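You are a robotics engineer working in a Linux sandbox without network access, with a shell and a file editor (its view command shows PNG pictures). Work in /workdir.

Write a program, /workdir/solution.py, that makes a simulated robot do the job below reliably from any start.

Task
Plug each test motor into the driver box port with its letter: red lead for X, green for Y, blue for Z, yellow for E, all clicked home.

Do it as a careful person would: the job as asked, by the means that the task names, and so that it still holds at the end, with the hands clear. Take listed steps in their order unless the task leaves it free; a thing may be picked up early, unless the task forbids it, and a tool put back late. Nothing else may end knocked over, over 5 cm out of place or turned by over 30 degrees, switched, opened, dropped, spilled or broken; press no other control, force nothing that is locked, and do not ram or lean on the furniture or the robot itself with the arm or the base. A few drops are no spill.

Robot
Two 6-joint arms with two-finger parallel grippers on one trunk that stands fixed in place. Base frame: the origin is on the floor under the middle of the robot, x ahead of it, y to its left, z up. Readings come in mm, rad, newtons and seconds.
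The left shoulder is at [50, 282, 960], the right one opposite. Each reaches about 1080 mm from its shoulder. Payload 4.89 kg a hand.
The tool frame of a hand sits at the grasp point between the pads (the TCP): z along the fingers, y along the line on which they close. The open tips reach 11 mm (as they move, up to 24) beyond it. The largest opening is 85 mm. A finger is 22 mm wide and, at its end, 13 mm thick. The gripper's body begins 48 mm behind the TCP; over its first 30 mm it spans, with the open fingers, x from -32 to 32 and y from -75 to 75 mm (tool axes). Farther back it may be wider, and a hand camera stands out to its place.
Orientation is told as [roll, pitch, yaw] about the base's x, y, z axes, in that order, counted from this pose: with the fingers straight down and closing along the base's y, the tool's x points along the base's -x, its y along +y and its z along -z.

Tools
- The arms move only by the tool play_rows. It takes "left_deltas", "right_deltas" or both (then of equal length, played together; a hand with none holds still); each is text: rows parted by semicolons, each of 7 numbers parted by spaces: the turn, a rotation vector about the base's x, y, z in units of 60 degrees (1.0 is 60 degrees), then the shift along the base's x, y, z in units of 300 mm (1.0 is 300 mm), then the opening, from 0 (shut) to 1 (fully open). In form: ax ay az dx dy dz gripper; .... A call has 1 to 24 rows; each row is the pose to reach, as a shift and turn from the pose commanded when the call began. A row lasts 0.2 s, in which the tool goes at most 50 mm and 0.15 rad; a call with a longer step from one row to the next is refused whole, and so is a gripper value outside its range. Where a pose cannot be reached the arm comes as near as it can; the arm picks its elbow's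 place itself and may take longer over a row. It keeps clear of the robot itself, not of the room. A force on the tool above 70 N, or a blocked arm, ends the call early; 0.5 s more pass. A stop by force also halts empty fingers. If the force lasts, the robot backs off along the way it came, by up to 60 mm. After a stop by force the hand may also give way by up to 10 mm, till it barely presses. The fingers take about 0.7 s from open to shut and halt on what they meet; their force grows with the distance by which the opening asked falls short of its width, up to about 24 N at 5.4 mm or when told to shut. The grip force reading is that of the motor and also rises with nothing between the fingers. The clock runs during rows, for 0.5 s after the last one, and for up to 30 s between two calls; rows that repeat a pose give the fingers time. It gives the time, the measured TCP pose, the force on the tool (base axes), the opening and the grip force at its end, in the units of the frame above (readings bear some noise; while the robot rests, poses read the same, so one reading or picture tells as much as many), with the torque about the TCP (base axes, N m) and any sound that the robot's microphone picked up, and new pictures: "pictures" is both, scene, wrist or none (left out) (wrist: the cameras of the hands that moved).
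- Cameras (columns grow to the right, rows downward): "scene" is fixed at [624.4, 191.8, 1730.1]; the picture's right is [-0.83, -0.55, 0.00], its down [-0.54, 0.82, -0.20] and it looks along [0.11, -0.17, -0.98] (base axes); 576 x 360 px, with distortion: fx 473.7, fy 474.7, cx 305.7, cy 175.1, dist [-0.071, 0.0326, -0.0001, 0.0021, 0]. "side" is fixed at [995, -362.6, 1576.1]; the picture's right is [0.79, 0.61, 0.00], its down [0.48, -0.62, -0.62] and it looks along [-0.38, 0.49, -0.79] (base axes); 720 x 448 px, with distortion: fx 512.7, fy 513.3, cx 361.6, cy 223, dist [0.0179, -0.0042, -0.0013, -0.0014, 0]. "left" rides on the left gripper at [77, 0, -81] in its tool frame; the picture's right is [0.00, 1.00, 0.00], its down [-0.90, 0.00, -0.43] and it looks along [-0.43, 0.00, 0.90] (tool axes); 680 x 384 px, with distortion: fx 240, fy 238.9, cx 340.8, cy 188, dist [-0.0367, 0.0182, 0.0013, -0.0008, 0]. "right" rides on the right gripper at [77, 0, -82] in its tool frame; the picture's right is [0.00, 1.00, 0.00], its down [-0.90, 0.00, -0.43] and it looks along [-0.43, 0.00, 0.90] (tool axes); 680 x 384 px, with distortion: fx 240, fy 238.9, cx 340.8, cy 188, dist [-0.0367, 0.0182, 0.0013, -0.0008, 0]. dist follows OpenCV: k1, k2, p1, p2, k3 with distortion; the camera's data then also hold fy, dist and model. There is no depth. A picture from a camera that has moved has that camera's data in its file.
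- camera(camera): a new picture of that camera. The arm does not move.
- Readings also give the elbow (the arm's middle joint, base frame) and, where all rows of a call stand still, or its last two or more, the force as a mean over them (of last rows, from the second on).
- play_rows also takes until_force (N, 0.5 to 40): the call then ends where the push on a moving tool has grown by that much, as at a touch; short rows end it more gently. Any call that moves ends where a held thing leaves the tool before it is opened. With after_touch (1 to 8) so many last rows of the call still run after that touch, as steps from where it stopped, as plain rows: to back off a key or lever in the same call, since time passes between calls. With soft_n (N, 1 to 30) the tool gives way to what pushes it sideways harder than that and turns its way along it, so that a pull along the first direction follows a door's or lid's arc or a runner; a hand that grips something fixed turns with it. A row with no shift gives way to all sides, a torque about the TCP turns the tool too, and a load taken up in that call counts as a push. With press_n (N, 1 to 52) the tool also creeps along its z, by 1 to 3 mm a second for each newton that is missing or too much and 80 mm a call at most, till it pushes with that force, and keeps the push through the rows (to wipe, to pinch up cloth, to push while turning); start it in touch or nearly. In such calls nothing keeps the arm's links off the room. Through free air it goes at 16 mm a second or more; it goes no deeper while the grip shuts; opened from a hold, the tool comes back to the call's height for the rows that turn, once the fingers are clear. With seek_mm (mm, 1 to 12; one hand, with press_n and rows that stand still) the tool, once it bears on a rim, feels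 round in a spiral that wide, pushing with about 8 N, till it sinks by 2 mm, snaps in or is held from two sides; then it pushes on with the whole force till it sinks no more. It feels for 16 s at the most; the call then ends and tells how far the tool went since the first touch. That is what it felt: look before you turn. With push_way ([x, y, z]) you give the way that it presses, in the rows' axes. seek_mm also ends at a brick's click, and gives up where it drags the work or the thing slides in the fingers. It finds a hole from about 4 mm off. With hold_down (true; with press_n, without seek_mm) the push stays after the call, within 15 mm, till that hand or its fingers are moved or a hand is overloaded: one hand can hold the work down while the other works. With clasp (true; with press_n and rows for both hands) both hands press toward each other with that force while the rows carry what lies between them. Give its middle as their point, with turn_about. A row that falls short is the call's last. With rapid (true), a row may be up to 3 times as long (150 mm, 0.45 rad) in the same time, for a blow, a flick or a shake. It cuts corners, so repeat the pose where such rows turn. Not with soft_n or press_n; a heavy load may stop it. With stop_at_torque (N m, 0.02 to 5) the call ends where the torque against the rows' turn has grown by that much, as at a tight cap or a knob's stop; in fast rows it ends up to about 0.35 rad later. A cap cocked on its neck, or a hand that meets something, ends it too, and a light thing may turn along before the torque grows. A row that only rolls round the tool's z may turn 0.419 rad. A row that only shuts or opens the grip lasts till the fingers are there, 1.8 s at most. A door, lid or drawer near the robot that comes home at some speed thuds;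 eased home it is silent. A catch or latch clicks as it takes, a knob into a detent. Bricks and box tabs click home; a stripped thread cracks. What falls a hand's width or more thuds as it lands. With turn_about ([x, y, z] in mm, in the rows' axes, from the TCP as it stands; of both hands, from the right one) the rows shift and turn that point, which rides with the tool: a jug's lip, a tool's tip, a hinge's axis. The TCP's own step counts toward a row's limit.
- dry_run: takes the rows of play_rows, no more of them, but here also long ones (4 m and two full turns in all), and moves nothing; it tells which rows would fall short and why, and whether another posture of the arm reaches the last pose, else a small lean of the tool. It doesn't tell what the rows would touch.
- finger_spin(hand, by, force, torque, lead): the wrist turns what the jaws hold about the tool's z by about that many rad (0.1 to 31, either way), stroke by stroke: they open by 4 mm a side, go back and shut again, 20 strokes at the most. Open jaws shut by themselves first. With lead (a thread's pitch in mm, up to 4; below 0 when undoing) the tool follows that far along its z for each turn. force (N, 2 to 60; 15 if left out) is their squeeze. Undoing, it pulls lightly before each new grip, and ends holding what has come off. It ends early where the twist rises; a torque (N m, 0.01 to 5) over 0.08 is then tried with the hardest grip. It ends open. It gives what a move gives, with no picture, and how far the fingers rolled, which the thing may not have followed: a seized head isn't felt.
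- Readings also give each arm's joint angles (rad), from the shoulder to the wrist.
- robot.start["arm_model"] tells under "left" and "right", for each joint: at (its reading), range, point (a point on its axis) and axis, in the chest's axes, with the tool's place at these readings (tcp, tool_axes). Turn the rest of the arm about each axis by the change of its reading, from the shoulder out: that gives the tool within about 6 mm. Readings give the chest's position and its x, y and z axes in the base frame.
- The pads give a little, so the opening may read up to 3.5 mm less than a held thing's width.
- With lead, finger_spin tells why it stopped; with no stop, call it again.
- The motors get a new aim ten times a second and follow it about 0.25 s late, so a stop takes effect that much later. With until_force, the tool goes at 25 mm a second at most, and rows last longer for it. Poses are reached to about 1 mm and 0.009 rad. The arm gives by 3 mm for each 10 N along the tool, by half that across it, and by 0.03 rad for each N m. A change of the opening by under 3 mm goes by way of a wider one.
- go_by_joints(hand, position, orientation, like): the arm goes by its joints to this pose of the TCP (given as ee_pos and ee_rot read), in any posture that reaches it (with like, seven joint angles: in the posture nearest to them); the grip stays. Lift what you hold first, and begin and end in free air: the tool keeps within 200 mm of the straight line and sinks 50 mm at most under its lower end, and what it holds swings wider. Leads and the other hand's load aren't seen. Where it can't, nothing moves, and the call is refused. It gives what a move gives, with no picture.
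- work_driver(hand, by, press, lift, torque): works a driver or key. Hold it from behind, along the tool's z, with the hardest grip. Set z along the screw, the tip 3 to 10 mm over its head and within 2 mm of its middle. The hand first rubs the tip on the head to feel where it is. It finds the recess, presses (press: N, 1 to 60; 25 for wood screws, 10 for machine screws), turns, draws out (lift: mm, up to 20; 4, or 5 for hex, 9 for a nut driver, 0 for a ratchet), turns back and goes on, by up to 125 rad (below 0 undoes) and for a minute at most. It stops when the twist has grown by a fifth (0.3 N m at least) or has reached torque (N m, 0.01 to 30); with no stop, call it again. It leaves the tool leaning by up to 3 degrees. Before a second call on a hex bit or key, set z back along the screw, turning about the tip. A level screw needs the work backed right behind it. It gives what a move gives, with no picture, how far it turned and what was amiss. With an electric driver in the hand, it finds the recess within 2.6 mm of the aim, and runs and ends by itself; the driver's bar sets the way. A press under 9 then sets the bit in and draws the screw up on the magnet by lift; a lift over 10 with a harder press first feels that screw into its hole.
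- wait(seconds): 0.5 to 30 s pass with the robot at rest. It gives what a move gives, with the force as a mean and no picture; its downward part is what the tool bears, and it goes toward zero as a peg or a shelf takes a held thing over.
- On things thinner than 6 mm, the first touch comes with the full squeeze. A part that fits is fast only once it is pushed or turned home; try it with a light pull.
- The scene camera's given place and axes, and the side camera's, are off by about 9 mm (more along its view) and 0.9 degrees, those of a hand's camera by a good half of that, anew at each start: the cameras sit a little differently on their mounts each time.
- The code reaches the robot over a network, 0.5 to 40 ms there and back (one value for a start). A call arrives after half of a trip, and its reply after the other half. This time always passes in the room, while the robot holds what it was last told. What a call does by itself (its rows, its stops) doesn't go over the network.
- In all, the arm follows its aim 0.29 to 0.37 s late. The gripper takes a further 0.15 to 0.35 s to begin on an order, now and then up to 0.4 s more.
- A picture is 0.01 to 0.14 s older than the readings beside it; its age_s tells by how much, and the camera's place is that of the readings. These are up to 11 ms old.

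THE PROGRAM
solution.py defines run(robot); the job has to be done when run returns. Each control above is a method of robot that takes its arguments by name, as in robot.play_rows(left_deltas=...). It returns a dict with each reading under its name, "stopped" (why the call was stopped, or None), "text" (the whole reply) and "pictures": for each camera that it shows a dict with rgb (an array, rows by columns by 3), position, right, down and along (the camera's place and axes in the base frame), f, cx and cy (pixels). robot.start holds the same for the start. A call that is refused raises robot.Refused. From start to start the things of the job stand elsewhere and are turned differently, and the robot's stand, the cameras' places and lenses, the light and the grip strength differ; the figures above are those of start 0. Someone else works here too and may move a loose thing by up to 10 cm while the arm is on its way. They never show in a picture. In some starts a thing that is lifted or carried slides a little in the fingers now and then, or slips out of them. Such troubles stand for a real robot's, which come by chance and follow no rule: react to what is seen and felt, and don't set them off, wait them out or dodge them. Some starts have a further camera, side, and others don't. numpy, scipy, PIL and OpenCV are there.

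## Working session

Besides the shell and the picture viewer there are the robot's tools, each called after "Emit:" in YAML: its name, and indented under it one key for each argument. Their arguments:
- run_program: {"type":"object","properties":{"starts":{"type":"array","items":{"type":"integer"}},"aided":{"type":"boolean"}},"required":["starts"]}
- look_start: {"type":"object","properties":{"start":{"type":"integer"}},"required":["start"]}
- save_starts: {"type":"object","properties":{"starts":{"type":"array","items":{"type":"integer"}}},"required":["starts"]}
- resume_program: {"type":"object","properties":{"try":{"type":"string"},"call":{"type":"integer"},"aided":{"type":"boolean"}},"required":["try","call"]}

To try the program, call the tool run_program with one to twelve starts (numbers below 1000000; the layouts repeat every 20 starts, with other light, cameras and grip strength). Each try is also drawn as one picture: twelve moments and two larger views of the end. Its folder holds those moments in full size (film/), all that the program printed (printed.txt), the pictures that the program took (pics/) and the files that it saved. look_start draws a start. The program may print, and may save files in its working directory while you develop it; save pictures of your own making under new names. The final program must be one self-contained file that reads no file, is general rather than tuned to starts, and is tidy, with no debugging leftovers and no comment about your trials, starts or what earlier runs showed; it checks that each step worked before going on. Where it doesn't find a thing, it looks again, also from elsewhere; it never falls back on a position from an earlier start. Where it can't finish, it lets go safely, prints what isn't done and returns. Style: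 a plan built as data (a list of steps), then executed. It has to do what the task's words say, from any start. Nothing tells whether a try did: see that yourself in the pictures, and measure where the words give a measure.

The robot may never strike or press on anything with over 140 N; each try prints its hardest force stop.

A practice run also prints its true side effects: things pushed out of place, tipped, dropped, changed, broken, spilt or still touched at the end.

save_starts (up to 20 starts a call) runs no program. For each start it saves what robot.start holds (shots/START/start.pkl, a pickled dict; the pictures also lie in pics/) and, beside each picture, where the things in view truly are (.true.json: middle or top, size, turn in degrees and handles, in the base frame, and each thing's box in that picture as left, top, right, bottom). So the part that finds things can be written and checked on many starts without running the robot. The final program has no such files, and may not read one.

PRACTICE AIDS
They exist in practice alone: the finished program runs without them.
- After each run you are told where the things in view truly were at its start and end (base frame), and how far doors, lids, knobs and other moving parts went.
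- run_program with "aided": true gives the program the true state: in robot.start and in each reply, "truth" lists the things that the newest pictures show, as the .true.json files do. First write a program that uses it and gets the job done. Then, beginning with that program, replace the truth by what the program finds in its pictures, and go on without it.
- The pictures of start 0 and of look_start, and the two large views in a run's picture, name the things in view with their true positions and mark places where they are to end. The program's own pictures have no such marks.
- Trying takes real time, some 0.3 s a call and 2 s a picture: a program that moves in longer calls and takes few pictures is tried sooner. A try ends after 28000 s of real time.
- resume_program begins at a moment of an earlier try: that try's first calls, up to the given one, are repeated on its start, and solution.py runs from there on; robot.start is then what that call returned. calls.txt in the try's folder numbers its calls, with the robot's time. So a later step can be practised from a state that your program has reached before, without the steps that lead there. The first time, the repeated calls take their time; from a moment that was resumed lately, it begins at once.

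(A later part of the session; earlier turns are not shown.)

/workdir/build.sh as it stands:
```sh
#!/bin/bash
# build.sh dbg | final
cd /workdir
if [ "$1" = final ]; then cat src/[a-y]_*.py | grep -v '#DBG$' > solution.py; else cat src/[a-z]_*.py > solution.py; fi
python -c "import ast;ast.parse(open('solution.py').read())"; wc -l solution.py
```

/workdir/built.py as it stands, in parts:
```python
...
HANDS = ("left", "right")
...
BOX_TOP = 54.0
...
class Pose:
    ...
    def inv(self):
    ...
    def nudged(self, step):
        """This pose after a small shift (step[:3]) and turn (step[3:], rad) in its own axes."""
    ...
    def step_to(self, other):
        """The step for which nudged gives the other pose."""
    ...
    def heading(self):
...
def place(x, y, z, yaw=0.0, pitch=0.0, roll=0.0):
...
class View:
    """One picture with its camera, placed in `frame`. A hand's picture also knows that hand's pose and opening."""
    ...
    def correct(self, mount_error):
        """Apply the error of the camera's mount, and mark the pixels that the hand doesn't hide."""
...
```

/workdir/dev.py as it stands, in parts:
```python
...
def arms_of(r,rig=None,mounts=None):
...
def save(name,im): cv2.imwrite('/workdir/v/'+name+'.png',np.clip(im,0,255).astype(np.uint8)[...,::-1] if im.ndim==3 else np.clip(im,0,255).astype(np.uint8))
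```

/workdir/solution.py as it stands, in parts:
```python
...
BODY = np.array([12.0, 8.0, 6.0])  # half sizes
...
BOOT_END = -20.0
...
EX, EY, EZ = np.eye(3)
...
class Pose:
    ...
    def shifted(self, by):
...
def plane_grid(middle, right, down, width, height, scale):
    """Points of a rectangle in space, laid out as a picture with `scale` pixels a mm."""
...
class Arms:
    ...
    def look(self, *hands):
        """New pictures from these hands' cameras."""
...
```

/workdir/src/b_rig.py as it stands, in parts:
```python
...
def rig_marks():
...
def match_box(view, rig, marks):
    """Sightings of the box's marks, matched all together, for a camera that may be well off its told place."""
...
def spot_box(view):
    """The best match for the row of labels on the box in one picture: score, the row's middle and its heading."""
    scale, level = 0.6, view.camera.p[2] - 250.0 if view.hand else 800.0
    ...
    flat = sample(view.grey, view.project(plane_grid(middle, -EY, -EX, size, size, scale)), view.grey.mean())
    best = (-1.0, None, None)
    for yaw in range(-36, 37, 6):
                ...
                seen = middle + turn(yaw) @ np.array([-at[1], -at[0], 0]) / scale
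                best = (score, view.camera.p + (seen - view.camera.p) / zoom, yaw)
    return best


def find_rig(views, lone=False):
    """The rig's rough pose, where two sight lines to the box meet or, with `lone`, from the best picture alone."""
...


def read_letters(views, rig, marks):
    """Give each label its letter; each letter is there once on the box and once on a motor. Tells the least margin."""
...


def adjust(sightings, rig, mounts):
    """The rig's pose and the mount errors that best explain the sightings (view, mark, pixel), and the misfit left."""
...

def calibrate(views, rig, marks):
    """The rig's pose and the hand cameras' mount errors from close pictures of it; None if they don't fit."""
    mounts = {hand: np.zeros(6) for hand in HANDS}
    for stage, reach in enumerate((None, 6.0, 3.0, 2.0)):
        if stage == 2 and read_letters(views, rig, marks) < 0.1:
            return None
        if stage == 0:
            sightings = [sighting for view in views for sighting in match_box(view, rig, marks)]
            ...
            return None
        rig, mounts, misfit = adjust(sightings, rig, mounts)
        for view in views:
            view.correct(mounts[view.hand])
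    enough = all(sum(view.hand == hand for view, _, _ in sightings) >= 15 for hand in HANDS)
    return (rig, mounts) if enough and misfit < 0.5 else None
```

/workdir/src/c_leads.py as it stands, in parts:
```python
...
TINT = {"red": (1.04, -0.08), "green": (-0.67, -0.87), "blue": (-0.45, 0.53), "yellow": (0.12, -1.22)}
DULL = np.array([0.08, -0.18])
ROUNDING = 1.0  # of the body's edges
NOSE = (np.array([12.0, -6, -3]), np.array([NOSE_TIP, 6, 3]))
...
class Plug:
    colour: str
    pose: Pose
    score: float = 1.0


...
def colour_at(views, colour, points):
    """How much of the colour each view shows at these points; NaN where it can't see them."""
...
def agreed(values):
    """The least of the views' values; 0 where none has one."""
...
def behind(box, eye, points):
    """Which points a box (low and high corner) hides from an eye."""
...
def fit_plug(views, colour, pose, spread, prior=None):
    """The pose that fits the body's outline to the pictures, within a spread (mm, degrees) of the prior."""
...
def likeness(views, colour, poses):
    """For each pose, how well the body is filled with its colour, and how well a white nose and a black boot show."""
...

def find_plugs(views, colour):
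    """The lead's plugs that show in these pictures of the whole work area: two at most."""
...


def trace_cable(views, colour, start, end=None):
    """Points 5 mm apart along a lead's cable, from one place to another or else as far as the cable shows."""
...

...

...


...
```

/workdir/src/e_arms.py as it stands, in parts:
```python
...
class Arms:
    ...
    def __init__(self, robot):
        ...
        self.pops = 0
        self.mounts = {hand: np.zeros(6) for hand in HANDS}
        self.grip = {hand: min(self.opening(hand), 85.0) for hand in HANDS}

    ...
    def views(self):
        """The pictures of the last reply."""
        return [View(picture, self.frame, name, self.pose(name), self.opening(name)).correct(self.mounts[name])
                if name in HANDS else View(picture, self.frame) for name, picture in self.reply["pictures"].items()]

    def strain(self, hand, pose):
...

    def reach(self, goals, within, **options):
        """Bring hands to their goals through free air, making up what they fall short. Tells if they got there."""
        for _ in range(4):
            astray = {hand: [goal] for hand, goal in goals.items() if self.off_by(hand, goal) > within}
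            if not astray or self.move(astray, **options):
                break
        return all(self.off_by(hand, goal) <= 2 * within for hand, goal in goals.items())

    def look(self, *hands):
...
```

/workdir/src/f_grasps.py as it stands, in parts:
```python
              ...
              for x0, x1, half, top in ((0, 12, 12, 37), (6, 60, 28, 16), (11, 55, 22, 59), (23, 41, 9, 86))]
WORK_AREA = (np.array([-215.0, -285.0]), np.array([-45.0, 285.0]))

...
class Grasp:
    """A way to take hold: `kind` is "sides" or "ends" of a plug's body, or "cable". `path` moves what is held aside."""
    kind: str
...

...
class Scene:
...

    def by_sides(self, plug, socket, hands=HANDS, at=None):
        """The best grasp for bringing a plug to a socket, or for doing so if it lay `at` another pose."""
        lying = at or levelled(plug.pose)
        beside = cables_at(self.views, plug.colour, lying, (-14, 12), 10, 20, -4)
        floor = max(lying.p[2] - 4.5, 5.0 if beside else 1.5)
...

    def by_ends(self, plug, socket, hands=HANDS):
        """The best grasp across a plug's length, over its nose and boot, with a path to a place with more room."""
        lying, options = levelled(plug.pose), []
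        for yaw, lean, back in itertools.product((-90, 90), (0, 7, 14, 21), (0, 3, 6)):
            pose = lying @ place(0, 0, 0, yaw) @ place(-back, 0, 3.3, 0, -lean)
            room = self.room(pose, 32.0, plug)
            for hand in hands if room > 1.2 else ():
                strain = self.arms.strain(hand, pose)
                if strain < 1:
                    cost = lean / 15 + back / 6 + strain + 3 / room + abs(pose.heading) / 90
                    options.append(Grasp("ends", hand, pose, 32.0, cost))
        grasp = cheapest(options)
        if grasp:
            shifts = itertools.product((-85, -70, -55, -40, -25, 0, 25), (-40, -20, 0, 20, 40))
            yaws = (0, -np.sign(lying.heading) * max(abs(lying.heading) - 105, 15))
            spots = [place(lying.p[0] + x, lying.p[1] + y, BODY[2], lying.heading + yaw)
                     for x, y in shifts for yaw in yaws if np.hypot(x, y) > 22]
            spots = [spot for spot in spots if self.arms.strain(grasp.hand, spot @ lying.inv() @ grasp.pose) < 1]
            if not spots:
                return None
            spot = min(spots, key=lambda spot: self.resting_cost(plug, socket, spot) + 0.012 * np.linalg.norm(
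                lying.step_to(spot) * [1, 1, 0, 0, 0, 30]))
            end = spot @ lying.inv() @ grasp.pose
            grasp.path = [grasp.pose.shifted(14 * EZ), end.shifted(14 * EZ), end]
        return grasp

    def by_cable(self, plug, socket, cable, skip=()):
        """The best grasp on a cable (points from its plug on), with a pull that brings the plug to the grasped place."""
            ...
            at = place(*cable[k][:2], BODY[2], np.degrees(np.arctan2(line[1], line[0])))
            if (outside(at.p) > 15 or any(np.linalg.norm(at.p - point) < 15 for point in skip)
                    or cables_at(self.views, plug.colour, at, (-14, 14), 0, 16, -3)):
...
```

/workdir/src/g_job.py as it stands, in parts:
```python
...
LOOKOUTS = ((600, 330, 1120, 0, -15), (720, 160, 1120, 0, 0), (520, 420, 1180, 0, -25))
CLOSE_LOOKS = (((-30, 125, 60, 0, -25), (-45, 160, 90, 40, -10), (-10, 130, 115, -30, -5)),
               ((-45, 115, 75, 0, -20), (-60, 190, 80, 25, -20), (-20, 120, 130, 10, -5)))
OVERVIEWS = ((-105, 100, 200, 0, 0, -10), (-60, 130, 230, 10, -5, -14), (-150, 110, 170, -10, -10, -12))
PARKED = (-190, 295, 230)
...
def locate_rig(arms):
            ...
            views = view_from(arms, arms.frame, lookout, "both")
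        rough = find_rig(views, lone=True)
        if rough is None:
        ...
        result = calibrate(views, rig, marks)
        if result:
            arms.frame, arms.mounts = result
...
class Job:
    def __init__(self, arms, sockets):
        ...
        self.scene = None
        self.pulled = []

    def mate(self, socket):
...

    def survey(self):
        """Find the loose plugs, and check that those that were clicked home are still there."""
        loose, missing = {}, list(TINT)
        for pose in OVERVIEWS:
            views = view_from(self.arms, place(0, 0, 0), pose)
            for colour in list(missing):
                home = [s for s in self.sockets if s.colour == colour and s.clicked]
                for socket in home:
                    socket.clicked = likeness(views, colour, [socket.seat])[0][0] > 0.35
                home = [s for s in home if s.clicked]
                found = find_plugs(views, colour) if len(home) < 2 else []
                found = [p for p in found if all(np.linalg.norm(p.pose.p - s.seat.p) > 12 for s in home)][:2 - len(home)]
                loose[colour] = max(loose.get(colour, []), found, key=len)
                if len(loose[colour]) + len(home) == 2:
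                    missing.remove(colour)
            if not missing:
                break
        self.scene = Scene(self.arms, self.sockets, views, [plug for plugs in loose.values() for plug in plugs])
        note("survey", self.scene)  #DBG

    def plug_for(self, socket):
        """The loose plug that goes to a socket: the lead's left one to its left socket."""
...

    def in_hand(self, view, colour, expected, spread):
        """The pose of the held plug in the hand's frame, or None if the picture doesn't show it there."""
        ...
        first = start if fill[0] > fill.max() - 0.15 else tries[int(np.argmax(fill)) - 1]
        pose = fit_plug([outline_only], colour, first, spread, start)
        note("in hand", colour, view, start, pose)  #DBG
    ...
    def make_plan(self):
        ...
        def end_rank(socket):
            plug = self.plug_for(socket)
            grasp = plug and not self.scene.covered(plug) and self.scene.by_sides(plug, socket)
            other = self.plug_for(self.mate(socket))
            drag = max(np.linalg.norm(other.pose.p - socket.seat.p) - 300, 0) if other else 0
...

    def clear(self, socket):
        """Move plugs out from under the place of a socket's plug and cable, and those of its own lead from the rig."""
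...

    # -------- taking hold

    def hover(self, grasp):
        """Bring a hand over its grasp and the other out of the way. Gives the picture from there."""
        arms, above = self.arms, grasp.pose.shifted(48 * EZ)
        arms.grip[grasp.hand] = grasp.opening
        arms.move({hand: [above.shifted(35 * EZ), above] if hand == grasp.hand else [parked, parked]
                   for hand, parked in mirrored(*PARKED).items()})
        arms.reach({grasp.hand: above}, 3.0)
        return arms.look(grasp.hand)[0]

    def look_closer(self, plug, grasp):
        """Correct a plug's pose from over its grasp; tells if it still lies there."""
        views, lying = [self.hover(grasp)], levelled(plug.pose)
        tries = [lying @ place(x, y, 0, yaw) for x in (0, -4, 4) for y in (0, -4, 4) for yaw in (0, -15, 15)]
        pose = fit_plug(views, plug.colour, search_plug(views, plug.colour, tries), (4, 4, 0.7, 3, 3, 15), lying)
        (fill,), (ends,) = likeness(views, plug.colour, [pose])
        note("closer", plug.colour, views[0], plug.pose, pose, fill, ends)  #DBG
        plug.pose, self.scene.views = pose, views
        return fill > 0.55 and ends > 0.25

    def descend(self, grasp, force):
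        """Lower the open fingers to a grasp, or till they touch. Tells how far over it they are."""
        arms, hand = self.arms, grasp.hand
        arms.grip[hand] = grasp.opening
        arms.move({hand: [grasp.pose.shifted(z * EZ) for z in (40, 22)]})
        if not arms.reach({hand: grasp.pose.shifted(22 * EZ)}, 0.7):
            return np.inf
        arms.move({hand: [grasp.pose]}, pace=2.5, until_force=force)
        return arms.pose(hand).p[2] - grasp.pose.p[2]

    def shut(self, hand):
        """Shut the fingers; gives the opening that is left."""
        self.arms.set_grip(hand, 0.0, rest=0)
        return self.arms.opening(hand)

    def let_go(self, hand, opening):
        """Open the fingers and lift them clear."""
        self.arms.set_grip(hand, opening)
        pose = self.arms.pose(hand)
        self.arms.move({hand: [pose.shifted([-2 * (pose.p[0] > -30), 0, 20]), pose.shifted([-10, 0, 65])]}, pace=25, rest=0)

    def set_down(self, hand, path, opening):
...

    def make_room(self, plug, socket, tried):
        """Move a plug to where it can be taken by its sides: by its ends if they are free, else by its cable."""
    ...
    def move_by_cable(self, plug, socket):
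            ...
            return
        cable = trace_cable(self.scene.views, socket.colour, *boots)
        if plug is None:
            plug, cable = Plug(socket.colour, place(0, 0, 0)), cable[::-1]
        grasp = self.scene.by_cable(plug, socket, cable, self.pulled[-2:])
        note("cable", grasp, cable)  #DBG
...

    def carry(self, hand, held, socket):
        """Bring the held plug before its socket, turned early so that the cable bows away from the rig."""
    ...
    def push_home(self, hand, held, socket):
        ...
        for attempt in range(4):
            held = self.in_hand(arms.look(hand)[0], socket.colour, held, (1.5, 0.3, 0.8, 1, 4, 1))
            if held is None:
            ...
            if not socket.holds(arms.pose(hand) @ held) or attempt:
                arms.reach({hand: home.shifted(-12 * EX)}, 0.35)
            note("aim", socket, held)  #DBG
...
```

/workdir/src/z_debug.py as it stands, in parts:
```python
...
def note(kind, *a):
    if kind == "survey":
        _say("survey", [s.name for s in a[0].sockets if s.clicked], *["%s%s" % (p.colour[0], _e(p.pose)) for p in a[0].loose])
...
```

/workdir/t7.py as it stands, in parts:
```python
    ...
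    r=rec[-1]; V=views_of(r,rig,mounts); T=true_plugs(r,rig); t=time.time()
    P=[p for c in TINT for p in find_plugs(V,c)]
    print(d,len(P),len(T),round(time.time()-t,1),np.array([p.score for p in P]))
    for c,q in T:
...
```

```bash
cd /workdir && cp -r src src_v1 && python - <<'EOF'
import re
def sub(path, old, new):
    s=open(path).read(); assert s.count(old)==1,(path,old,s.count(old)); open(path,'w').write(s.replace(old,new))
# 1 camera position from the TCP
sub('src/e_arms.py','''        self.mounts = {hand: np.zeros(6) for hand in HANDS}
''','''        self.eyes, self.mounts = {}, {hand: np.zeros(6) for hand in HANDS}
''')
sub('src/e_arms.py','''        """The pictures of the last reply."""
        return [View(picture, self.frame, name, self.pose(name), self.opening(name)).correct(self.mounts[name])
                if name in HANDS else View(picture, self.frame) for name, picture in self.reply["pictures"].items()]
''','''        """The pictures of the last reply. A hand's camera is taken to keep the place on it that was first told."""
        views = []
        for name, picture in self.reply["pictures"].items():
            if name in HANDS:
                hand = self.frame @ self.pose(name)
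                picture = dict(picture, position=hand(self.eyes.setdefault(name, hand.inv()(picture["position"]))))
                views.append(View(picture, self.frame, name, self.pose(name), self.opening(name)))
                views[-1].correct(self.mounts[name])
            else:
                views.append(View(picture, self.frame))
        return views
''')
sub('src/e_arms.py','''        """Bring hands to their goals through free air, making up what they fall short. Tells if they got there."""
        for _ in range(4):
            astray = {hand: [goal] for hand, goal in goals.items() if self.off_by(hand, goal) > within}
            if not astray or self.move(astray, **options):
                break
        return all(self.off_by(hand, goal) <= 2 * within for hand, goal in goals.items())
''','''        """Bring a hand to a goal through free air, making up what it falls short. Tells if it got near."""
        for _ in range(4):
            pose, off = self.pose(hand), self.off_by(hand, goal)
            if off < within or self.move({hand: [pose.nudged(pose.step_to(goal) * (1 if off > 2.5 else 0.7))]}):
                break
        return self.off_by(hand, goal) < within + 3
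''')
sub('src/e_arms.py','def reach(self, goals, within, **options):','def reach(self, hand, goal, within):')
# 2 first stage of the calibration
s=open('src/b_rig.py').read()
a=s.index('def find_rig'); b=s.index('def read_letters')
s=s[:a]+s[b:]
s=s.replace('''    """The best match for the row of labels on the box in one picture: score, the row's middle and its heading."""''','''    """The score of the best match for the row of labels on the box in one picture, and the rig's rough pose by it."""''')
s=s.replace("best = (-1.0, None, None)","best = (-1.0, None)")
s=s.replace("best = (score, view.camera.p + (seen - view.camera.p) / zoom, yaw)","best = (score, place(*view.camera.p + (seen - view.camera.p) / zoom, yaw) @ place(-18, 0, -BOX_TOP))")
s=s.replace('''def calibrate(views, rig, marks):
    """The rig's pose and the hand cameras' mount errors from close pictures of it; None if they don't fit."""
    mounts = {hand: np.zeros(6) for hand in HANDS}
''','''def find_rig(views):
    """The rig's pose and the mount errors, roughly, from a picture of each hand; None unless both show the box."""
    spots = [spot_box(view) for view in views]
    found = [match_box(view, rig, rig_marks()) if score > 0.5 else [] for view, (score, rig) in zip(views, spots)]
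    if not all(found):
        return None
    rig, mounts, misfit = adjust(sum(found, []), spots[0][1], {hand: np.zeros(6) for hand in HANDS})
    return (rig, mounts) if misfit < 1.0 else None


def calibrate(views, rig, mounts, marks):
    """The rig's pose and the hand cameras' mount errors from close pictures of it; None if they don't fit."""
''')
open('src/b_rig.py','w').write(s)
sub('src/c_leads.py','ROUNDING = 1.0','ROUNDING = 1.9')
EOF
cat > t15.py <<'EOF'
from t7 import *
def base_arms(r,eyes,mounts=None):
    a=arms_of(r,None,mounts); a.eyes=eyes; return a
for d in sorted(glob.glob('runs/00[78]*')):
    rec=pickle.load(open(d+'/rec.pkl','rb')); eyes={}; t=time.time()
    V=base_arms(rec[0],eyes).views()
    res=find_rig(V)
    if not res: print(d,'no rig',[round(spot_box(v)[0],2) for v in V]); continue
    rig,m=res
    V=[v for r in rec[:5] for v in base_arms(r,eyes,m).views() if v.hand]
    res=calibrate(V,rig,m,rig_marks())
    f=lambda r2:((r2.p-[round(r2.p[0]/50-.76)*50+38,round(r2.p[1]/50-.4)*50+20,740]).round(1).tolist(),round(float(r2.heading),2))
    print(d,f(rig),res and f(res[0]),res and np.r_[res[1]['left'][:3],res[1]['right'][:3]],round(time.time()-t))
EOF
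python t15.py
```

```text
runs/007_start40 ([2.6, -3.7, -3.5], 0.04) ([0.0, -0.2, -0.0], 0.08) [ 3.33 -3.09 -9.88  3.79  1.46  5.59] 12
runs/007_start43 ([3.1, -0.2, -2.7], 0.09) ([-0.1, -0.1, 0.4], 0.12) [ 2.68 -0.11 -6.5  -4.85 -3.72 -4.05] 11
runs/007_start46 ([-2.1, -3.8, -1.7], 0.02) ([0.1, -0.0, 0.0], 0.07) [ 2.87  1.31  1.12 10.29 -0.19  3.44] 12
runs/007_start47 ([-5.9, -1.4, 4.0], -0.03) ([-0.5, -0.3, -0.6], -0.02) [ 0.53  2.88  3.74 -0.44  3.16  5.6 ] 13
runs/007_start48 ([-3.2, 0.6, 0.4], -0.01) ([-0.1, -0.4, 0.4], 0.08) [ 0.94  0.72  6.44 -4.9   1.57 -2.26] 12
runs/007_start56 ([-0.9, 2.8, -5.7], 0.02) ([-0.1, 0.2, 0.3], 0.1) [-1.32  6.57 -1.03 -2.33  2.86 -6.93] 12
runs/008_start63 ([1.0, -20.0, -4.0], 0.06) None None 8
runs/008_start64 ([-3.9, -0.8, 2.5], -0.05) ([-0.1, -0.1, 0.3], 0.05) [-0.58  1.3   5.8   0.4   3.14  2.04] 11
runs/008_start66 ([3.6, -19.2, -10.4], 0.13) None None 7
```

```bash
cd /workdir && cat > t16.py <<'EOF'
from t7 import *
ims=[]
for d in sorted(glob.glob('runs/008_start6[36]')):
    rec=pickle.load(open(d+'/rec.pkl','rb'))
    V=arms_of(rec[0]).views()
    for v in V:
        s,r=spot_box(v); print(d,v.hand,round(s,2),r.p,r.heading,len(match_box(v,r,rig_marks())))
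    ims.append(np.hstack([v.rgb for v in V]))
save('a',np.vstack(ims))
EOF
python t16.py
```

```text
runs/008_start63 right 0.69 [834.32  67.43 741.8 ] 0.0 7
runs/008_start63 left 0.66 [845.2   29.17 728.4 ] 0.0 8
runs/008_start66 right 0.7 [836.3   70.72 738.  ] 0.0 6
runs/008_start66 left 0.7 [847.36  31.18 721.1 ] 0.0 8
```

View /workdir/v/a.png

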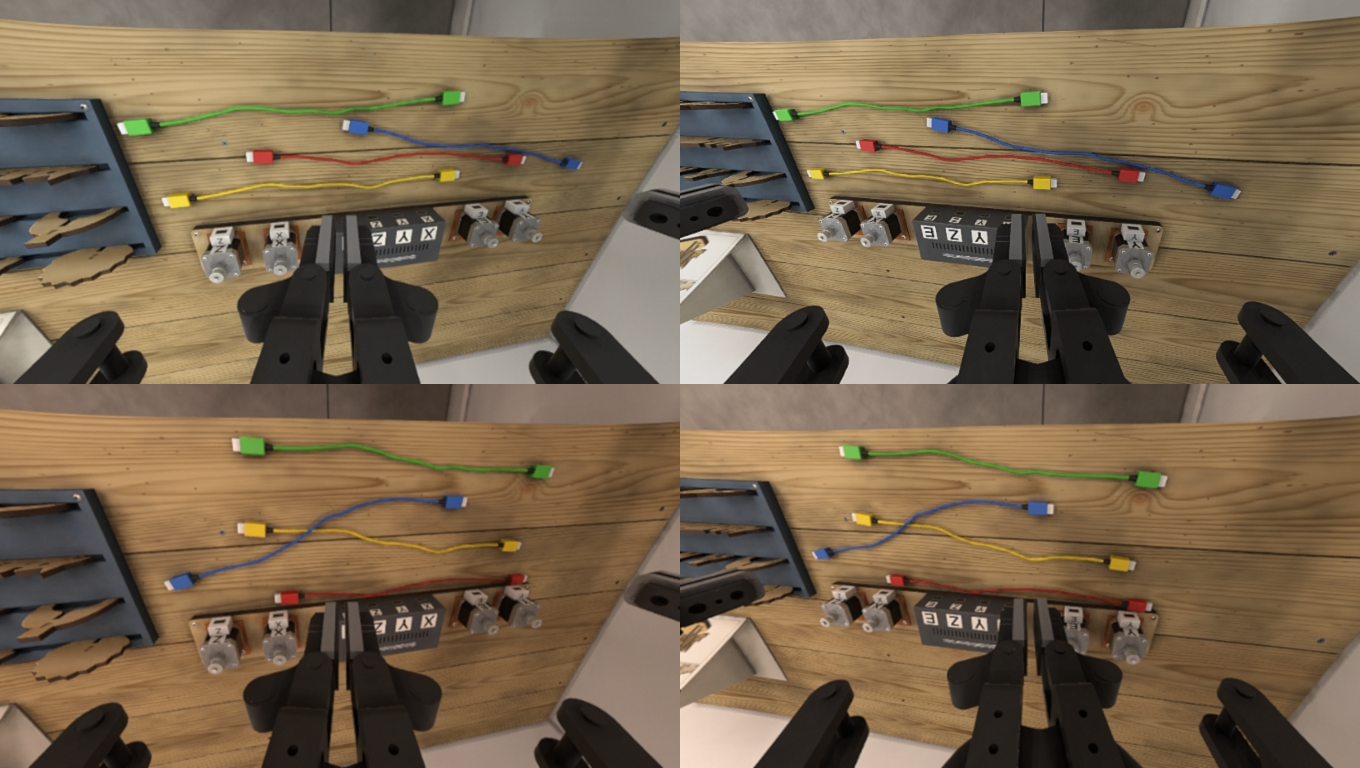

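```bash
cd /workdir && python - <<'EOF'
def sub(path, old, new):
    s=open(path).read(); assert s.count(old)==1,(path,old,s.count(old)); open(path,'w').write(s.replace(old,new))
def between(path,a,b,new):
    s=open(path).read(); i=s.index(a); j=s.index(b,i) if b else len(s); open(path,'w').write(s[:i]+new+s[j:])
g='src/g_job.py'
between(g,'CLOSE_LOOKS =','OVERVIEWS =','''CLOSE_LOOKS = (((-30, 120, 170), (-30, 125, 60, 0, -25), (-45, 160, 90, 40, -10), (-10, 130, 115, -30, -5)),
               ((-15, 140, 190), (-45, 115, 75, 0, -20), (-60, 190, 80, 25, -20), (-20, 120, 130, 10, -5)))
''')
between(g,'        rough = find_rig(views, lone=True)','        if result:','''        score, rough = max(map(spot_box, views), key=lambda spot: spot[0])
        first, *closer = CLOSE_LOOKS[attempt % 2]
        views = view_from(arms, rough, first) if score > 0.6 else []
        result = views and find_rig(views)
        if not result:
            continue
        for pose in closer + [OVERVIEWS[0]]:
            views += view_from(arms, result[0], pose)
        marks = rig_marks()
        result = calibrate(views, *result, marks)
''')
sub('src/b_rig.py','''    for stage, reach in enumerate((None, 6.0, 3.0, 2.0)):
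''','''    for stage, reach in enumerate((None, 6.0, 3.0, 2.0)):
        for view in views:
            view.correct(mounts[view.hand])
''')
sub('src/b_rig.py','''        rig, mounts, misfit = adjust(sightings, rig, mounts)
        for view in views:
            view.correct(mounts[view.hand])
''','''        rig, mounts, misfit = adjust(sightings, rig, mounts)
''')
# explaining away
between('src/c_leads.py','def find_plugs','def trace_cable','''def find_plugs(views, colour, seated):
    """The lead's loose plugs that show in these pictures of the work area, given the poses of its seated ones."""
    grids = np.array([plane_grid([-115, 0, z], -EY, -EX, 840, 380, 0.5) for z in (8, 17, 26, 36)])
    shown, plugs = colour_at(views, colour, grids), []
    searched = ndimage.uniform_filter(agreed(shown), (1, 25, 25)) > 0.55

    def rule_out(pose):
        for view, values in zip(views, shown):
            eye, points = pose.inv()(view.camera.p), pose.inv()(grids.reshape(-1, 3))
            values[behind((-BODY - 1, BODY + 1), eye, 2 * points - eye).reshape(values.shape)] = 0

    for pose in seated:
        rule_out(pose)
    for _ in range(6):
        solid = ndimage.uniform_filter(agreed(shown), (1, 6, 6)) * ~searched - 0.004 * grids[..., 2]
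        best = np.unravel_index(np.argmax(solid), solid.shape)
        if solid[best] < 0.45 or len(plugs) + len(seated) == 2:
            break
        x, y, z = grids[best]
        searched[:, np.linalg.norm(grids[0, ..., :2] - [x, y], axis=-1) < 15] = True
        pose = search_plug(views, colour, [place(x, y, z - 2, yaw) @ place(along, 0, 0)
                                           for yaw in range(-180, 180, 12) for along in (-4, 0, 4)])
        pose = fit_plug(views, colour, pose, (6, 6, 4, 3, 4, 20))
        (fill, _), (ends, turned) = likeness(views, colour, [pose, pose @ place(0, 0, 0, 180)])
        if turned > ends:
            pose, ends = pose @ place(0, 0, 0, 180), turned
        apart = all(np.linalg.norm(pose.p - other.p) > 12 for other in seated + [plug.pose for plug in plugs])
        if fill > 0.55 and ends > 0.25 and apart:
            plugs.append(Plug(colour, pose))
            rule_out(pose)
    return plugs


''')
sub('src/c_leads.py','''    pose: Pose
    score: float = 1.0
''','''    pose: Pose
''')
f='src/f_grasps.py'
between(f,'    def by_ends','    def by_cable','''    def by_ends(self, plug, socket, hands=HANDS):
        """The best grasp across a plug's length, with the fingertips resting on its nose and its boot."""
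        lying, options = levelled(plug.pose), []
        if any(cables_at(self.views, plug.colour, lying, ends, 0, 9, 4) for ends in ((13, 22), (-22, -13))):
            return None
        for yaw, lean, back in itertools.product((-90, 90), (0, 7, 14, 21), (0, 3, 6)):
            pose = lying @ place(0, 0, 0, yaw) @ place(-back, 0, 3.3, 0, -lean)
            room = self.room(pose, 32.0, plug)
            for hand in hands if room > 1.2 else ():
                strain = self.arms.strain(hand, pose)
                if strain < 1:
                    cost = lean / 15 + back / 6 + strain + 3 / room + abs(pose.heading) / 90
                    options.append(Grasp("ends", hand, pose, 32.0, cost))
        return cheapest(options)

    def spot_for(self, plug, socket, grasp):
        """A better place to lie for a plug that is held by this grasp; None if the hand can't get to any."""
        lying = levelled(plug.pose)
        shifts = itertools.product((-115, -100, -85, -70, -55, -40, -25, 0, 25), (-40, -20, 0, 20, 40))
        yaws = (0, -np.sign(lying.heading) * max(abs(lying.heading) - 105, 15))
        spots = [place(lying.p[0] + x, lying.p[1] + y, BODY[2], lying.heading + yaw)
                 for x, y in shifts for yaw in yaws if np.hypot(x, y) > 22 and lying.p[0] + x < WORK_AREA[1][0]]
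        spots = [spot for spot in spots if self.arms.strain(grasp.hand, spot @ lying.inv() @ grasp.pose) < 1]
        return min(spots, default=None, key=lambda spot: self.resting_cost(plug, socket, spot)
                   + 0.012 * np.linalg.norm(lying.step_to(spot) * [1, 1, 0, 0, 0, 30]))

''')
sub(f,'''    def by_sides(self, plug, socket, hands=HANDS, at=None):
        """The best grasp for bringing a plug to a socket, or for doing so if it lay `at` another pose."""
        lying = at or levelled(plug.pose)
''','''    def by_sides(self, plug, socket, hands=HANDS):
        """The best grasp across a plug's width, for bringing it to a socket."""
        if self.covered(plug):
            return None
        lying = levelled(plug.pose)
''')
sub(f,'''        if any(cables_at(self.views, plug.colour, lying, ends, 0, 9, 4) for ends in ((13, 22), (-22, -13))):
            return None
''','''        if self.covered(plug) or any(cables_at(self.views, plug.colour, lying, end, 0, 9, 4)
                                     for end in ((13, 22), (-22, -13))):
            return None
''')
sub(f,'WORK_AREA = (np.array([-215.0, -285.0]), np.array([-45.0, 285.0]))','WORK_AREA = (np.array([-205.0, -285.0]), np.array([-66.0, 285.0]))')
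sub(f,'if (outside(at.p) > 15 or','if (outside(at.p) > 35 or')
sub(f,'''    """A way to take hold: `kind` is "sides" or "ends" of a plug's body, or "cable". `path` moves what is held aside."""''','''    """A way to take hold: `kind` is "sides" or "ends" of a plug's body, or "cable", which has a `path` to pull along."""''')
between(g,'    def survey(self):','    def plug_for','''    def survey(self):
        """Find the loose plugs, and check that those that were clicked home are still there."""
        loose, missing = {}, list(TINT)
        for pose in OVERVIEWS:
            views = view_from(self.arms, place(0, 0, 0), pose)
            for colour in list(missing):
                home = [s for s in self.sockets if s.colour == colour and s.clicked]
                for socket in home:
                    socket.clicked = likeness(views, colour, [socket.seat])[0][0] > 0.35
                seated = [s.seat for s in home if s.clicked]
                loose[colour] = max(find_plugs(views, colour, seated), loose.get(colour, []), key=len)
                if len(loose[colour]) + len(seated) == 2:
                    missing.remove(colour)
            if not missing:
                break
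        self.scene = Scene(self.arms, self.sockets, views, [plug for plugs in loose.values() for plug in plugs])
        note("survey", self.scene)  #DBG

''')
sub(g,"        self.pulled = []\n","        self.tried = []\n")
sub(g,"grasp = plug and not self.scene.covered(plug) and self.scene.by_sides(plug, socket)\n            other","grasp = plug and self.scene.by_sides(plug, socket)\n            other")
between(g,'    def clear(self, socket):','    # -------- taking hold','''    def strays(self, where):
        """The loose plugs, each with its socket, for which `where` holds."""
        pairs = [(self.plug_for(socket), socket) for socket in self.sockets if not socket.clicked]
        return [(plug, socket) for plug, socket in pairs if plug and not socket.holds(plug.pose) and where(plug, socket)]

    def clear(self, socket):
        """Move plugs out from under the place of a socket's plug and cable, and its own away from the rig."""
        def in_the_way(plug, its):
            beneath = its.colour != socket.colour and abs(plug.pose.p[1] - socket.y) < 45
            return plug.pose.p[0] > -58 and (beneath or (its is socket and not self.scene.by_sides(plug, its)))

        for _ in range(4):
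            if not any(self.make_room(*stray) for stray in self.strays(in_the_way)):
                break
            self.survey()
        return not self.strays(in_the_way)

    def plug_in(self, socket):
        """Get the lead's plug into a socket, making room for the fingers where they need it."""
        def near(other, _):
            return plug and other is not plug and np.linalg.norm(other.pose.p - plug.pose.p) < 70

        for _ in range(7):
            plug = self.plug_for(socket)
            grasp = plug and self.untried("sides", plug) and self.scene.by_sides(plug, socket)
            if grasp:
                self.seat(plug, socket, grasp)
            elif not any(self.make_room(*stray) for stray in [(plug, socket)] + self.strays(near)):
                self.tried.clear()
                return False
            self.survey()
            if socket.clicked:
                return True
        return False

    def untried(self, kind, plug):
        """Whether this kind of grasp hasn't failed yet on a plug where it lies."""
        return all(k != kind or np.linalg.norm(at - plug.pose.p) > 5 for k, at in self.tried)

''')
between(g,'    def hover(self, grasp):','    def shut(self, hand):','''    def hover(self, grasp):
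        """Bring a hand over its grasp and the other out of the way. Gives the picture from there."""
        arms, above = self.arms, grasp.pose.shifted(48 * EZ)
        arms.grip[grasp.hand] = grasp.opening
        arms.move({hand: [above.shifted(35 * EZ), above] if hand == grasp.hand else [parked, parked]
                   for hand, parked in mirrored(*PARKED).items()})
        arms.reach(grasp.hand, above, 5.0)
        return arms.look(grasp.hand)[0]

    def look_closer(self, plug, grasp):
        """Correct a plug's pose from over its grasp; tells if it still lies there."""
        views, lying = [self.hover(grasp)], levelled(plug.pose)
        tries = [lying @ place(x, y, 0, yaw) for x in (0, -4, 4) for y in (0, -4, 4) for yaw in (0, -15, 15)]
        pose = fit_plug(views, plug.colour, search_plug(views, plug.colour, tries), (4, 4, 0.7, 3, 3, 15), lying)
        (fill,), (ends,) = likeness(views, plug.colour, [pose])
        note("closer", plug.colour, views[0], plug.pose, pose, fill, ends)  #DBG
        plug.pose, self.scene.views = pose, views
        return fill > 0.55 and ends > 0.25

    def descend(self, grasp, force, beyond=0.0):
        """Lower the open fingers to a grasp, or some way beyond, till they touch. Tells how far over it they are."""
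        arms, hand = self.arms, grasp.hand
        arms.grip[hand] = grasp.opening
        arms.move({hand: [grasp.pose.shifted(z * EZ) for z in (40, 22)]})
        if not arms.reach(hand, grasp.pose.shifted(22 * EZ), 1.2):
            return np.inf
        arms.move({hand: [grasp.pose.shifted(-beyond * EZ)]}, pace=2.5, until_force=force)
        return arms.pose(hand).p[2] - grasp.pose.p[2]

    def take(self, plug, socket, grasp):
        """Take hold of a plug where a closer look shows it. Gives the grasp that was used, or None."""
        if not self.look_closer(plug, grasp):
            return None
        hand, by_ends = grasp.hand, grasp.kind == "ends"
        better = (self.scene.by_ends if by_ends else self.scene.by_sides)(plug, socket, [hand])
        note(grasp.kind, better)  #DBG
        if better:
            down = self.descend(better, 5.0, 2.0) < 3.5 if by_ends else self.descend(better, 4.0) < 2.5
            width = self.shut(hand) if down else np.inf
            if (18 < width < 26) if by_ends else (14.2 < width < 17.8):
                return better
            self.let_go(hand, better.opening)
        self.tried.append((grasp.kind, plug.pose.p))
        return None

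''')
between(g,'    def make_room(self','        cable = trace_cable','''    def make_room(self, plug, socket):
        """Move a plug to a freer place, by its sides or ends or else by its cable. Tells if there was a way to try."""
        for kind, way in (("sides", self.scene.by_sides), ("ends", self.scene.by_ends)):
            grasp = plug and self.untried(kind, plug) and way(plug, socket)
            spot = grasp and self.scene.spot_for(plug, socket, grasp)
            if spot:
                grasp = self.take(plug, socket, grasp)
                if grasp:
                    now = self.arms.pose(grasp.hand)
                    end = spot @ levelled(plug.pose).inv() @ now
                    note("aside", spot.p)  #DBG
                    self.set_down(grasp.hand, [now.shifted(16 * EZ), end.shifted(16 * EZ), end], grasp.opening)
                    self.tried.append((kind, plug.pose.p))
                return True
        return self.pull_cable(plug, socket)

    def pull_cable(self, plug, socket):
        """Draw a plug out of where it lies, or hides, by its cable. Tells if there was a way to try."""
        mate = self.mate(socket)
        other = mate.seat if mate.clicked else getattr(self.plug_for(mate), "pose", None)
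        boots = [pose([BOOT_END - 3, 0, 0]) for pose in (plug and plug.pose, other) if pose]
        if not boots:
            return False
''')
between(g,'        grasp = self.scene.by_cable(','    def carry(','''        grasp = self.scene.by_cable(plug, socket, cable, [at for kind, at in self.tried if kind == "cable"][-2:])
        note("cable", grasp, cable)  #DBG
        if grasp is None:
            return False
        hand, flat = grasp.hand, place(*grasp.pose.p[:2], 2.5, grasp.pose.heading)
        self.tried.append(("cable", flat.p))
        patch = np.mgrid[-8:9:4.0, -12:12.1:0.5, 0:1][..., 0].T
        shown = agreed(colour_at([self.hover(grasp)], socket.colour, flat(patch))).mean(axis=1)
        if shown.max() > 0.4:
            grasp.pose = grasp.pose.shifted(flat.R @ EY * patch[np.argmax(ndimage.uniform_filter1d(shown, 9)), 0, 1])
            if self.descend(grasp, 2.0, 2.5) < 2.5:
                self.arms.move({hand: [self.arms.pose(hand).shifted(0.8 * EZ)]})
                if 1.0 < self.shut(hand) < 5.5:
                    self.set_down(hand, grasp.path, 16.0)
                    return True
            self.let_go(hand, grasp.opening)
        return True

    # -------- plugging in

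    def seat(self, plug, socket, grasp):
        """Take a plug by its sides and click it into its socket; if that fails, lay it down."""
        arms, hand = self.arms, grasp.hand
        if not self.take(plug, socket, grasp):
            return
        expected = arms.pose(hand).inv() @ levelled(plug.pose)
        held = place(expected.p[0], 0, expected.p[2], 0, np.degrees(np.arcsin(-expected.R[2, 0])))
        held = self.in_hand(arms.look(hand)[0], plug.colour, held)
        if held is None:
            self.tried.append(("sides", plug.pose.p))
        elif socket.holds(plug.pose) or self.carry(hand, held, socket):
            socket.clicked = self.push_home(hand, held, socket)
            if not socket.clicked and arms.opening(hand) > 14:
                path = [arms.pose(hand).shifted(by) for by in ([-25, 0, 0], [-80, 0, 5], [-80, 0, -20])]
                return self.set_down(hand, path, 27.0)
        self.let_go(hand, 23.0)

''')
sub(g,'''    def in_hand(self, view, colour, expected, spread):''','''    def in_hand(self, view, colour, expected):''')
sub(g,'''first, spread, start)''','''first, (2, 0.1, 0.7, 0.3, 4, 0.3), start)''')
sub(g,'''socket.colour, held, (1.5, 0.3, 0.8, 1, 4, 1))''','''socket.colour, held)''')
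sub(g,'arms.reach({hand: home.shifted(-12 * EX)}, 0.35)','arms.reach(hand, home.shifted(-12 * EX), 0.8)')
EOF
sed -i 's/if kind == "survey":/if kind == "survey":/' src/z_debug.py; ./build.sh dbg; python -m pyflakes solution.py 2>&1 | head; sed -i 's/P=\[p for c in TINT for p in find_plugs(V,c)\]/P=[p for c in TINT for p in find_plugs(V,c,[])]/; s/,np.array(\[p.score for p in P\]))/)/' t7.py; python t7.py
```

```text
1231 solution.py
python3.13: No module named pyflakes
runs/006_start21 8 8 2.1
   off red [ -11.89 -225.79   25.62] 0 [ 1.26 -0.63 -2.09 -1.59  2.57 -1.04]
   off green [-173.15  -85.52    5.97] -119 [-0.25  0.48  2.41  1.17 -2.05 -0.29]
runs/006_start22 8 8 2.1
   off red [ -15.1  -137.03    6.73] -89 [ -0.19  -3.7    1.1   -1.96  -1.3  -67.15]
   off green [ -10.99 -150.02   26.73] 0 [ 0.16 -1.52 -3.79  0.53 -2.54 -0.39]
runs/006_start24 8 8 2.1
   off blue [-63.4  299.82   6.28] 80 [-1.32 -0.75  2.16 -1.52 -1.08 -0.18]
runs/006_start27 8 8 2.1
   off green [ -12.97 -225.03   26.71] 0 [ 2.9  -1.75 -4.11  0.72 -0.57  4.43]
   off blue [-156.69  258.24    6.71] 97 [ 2.1  -0.9  -3.96  1.86 -1.26  2.31]
   off yellow [  11.45 -290.25    9.61] -83 [-0.99 -0.18  2.71 -0.47 11.14  2.7 ]
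runs/007_start40 8 8 2.0
runs/007_start43 8 8 1.9
   off green [-137.42 -289.29    5.88] -86 [ 1.52  1.15 -3.11 -1.94 -1.29 -2.68]
runs/007_start46 8 8 1.9
runs/007_start47 8 8 2.0
   off red [-14.37 316.65   6.18] 79 [-1.87  2.08  1.61 -0.59 -1.32 -0.15]
runs/007_start48 8 8 2.0
   off blue [-195.25 -255.47    5.98] -101 [ 1.89  1.1  -3.37 -3.03 -1.16 -2.29]
runs/007_start56 8 8 2.2
   off red [-133.89  282.72    5.89] 108 [ 2.22 -1.98 -3.31  0.6  -1.46  1.37]
[-0.06 -0.07  0.21 -0.02 -0.71 -0.39] [0.87 0.89 1.39 1.58 2.49 7.7 ]
```

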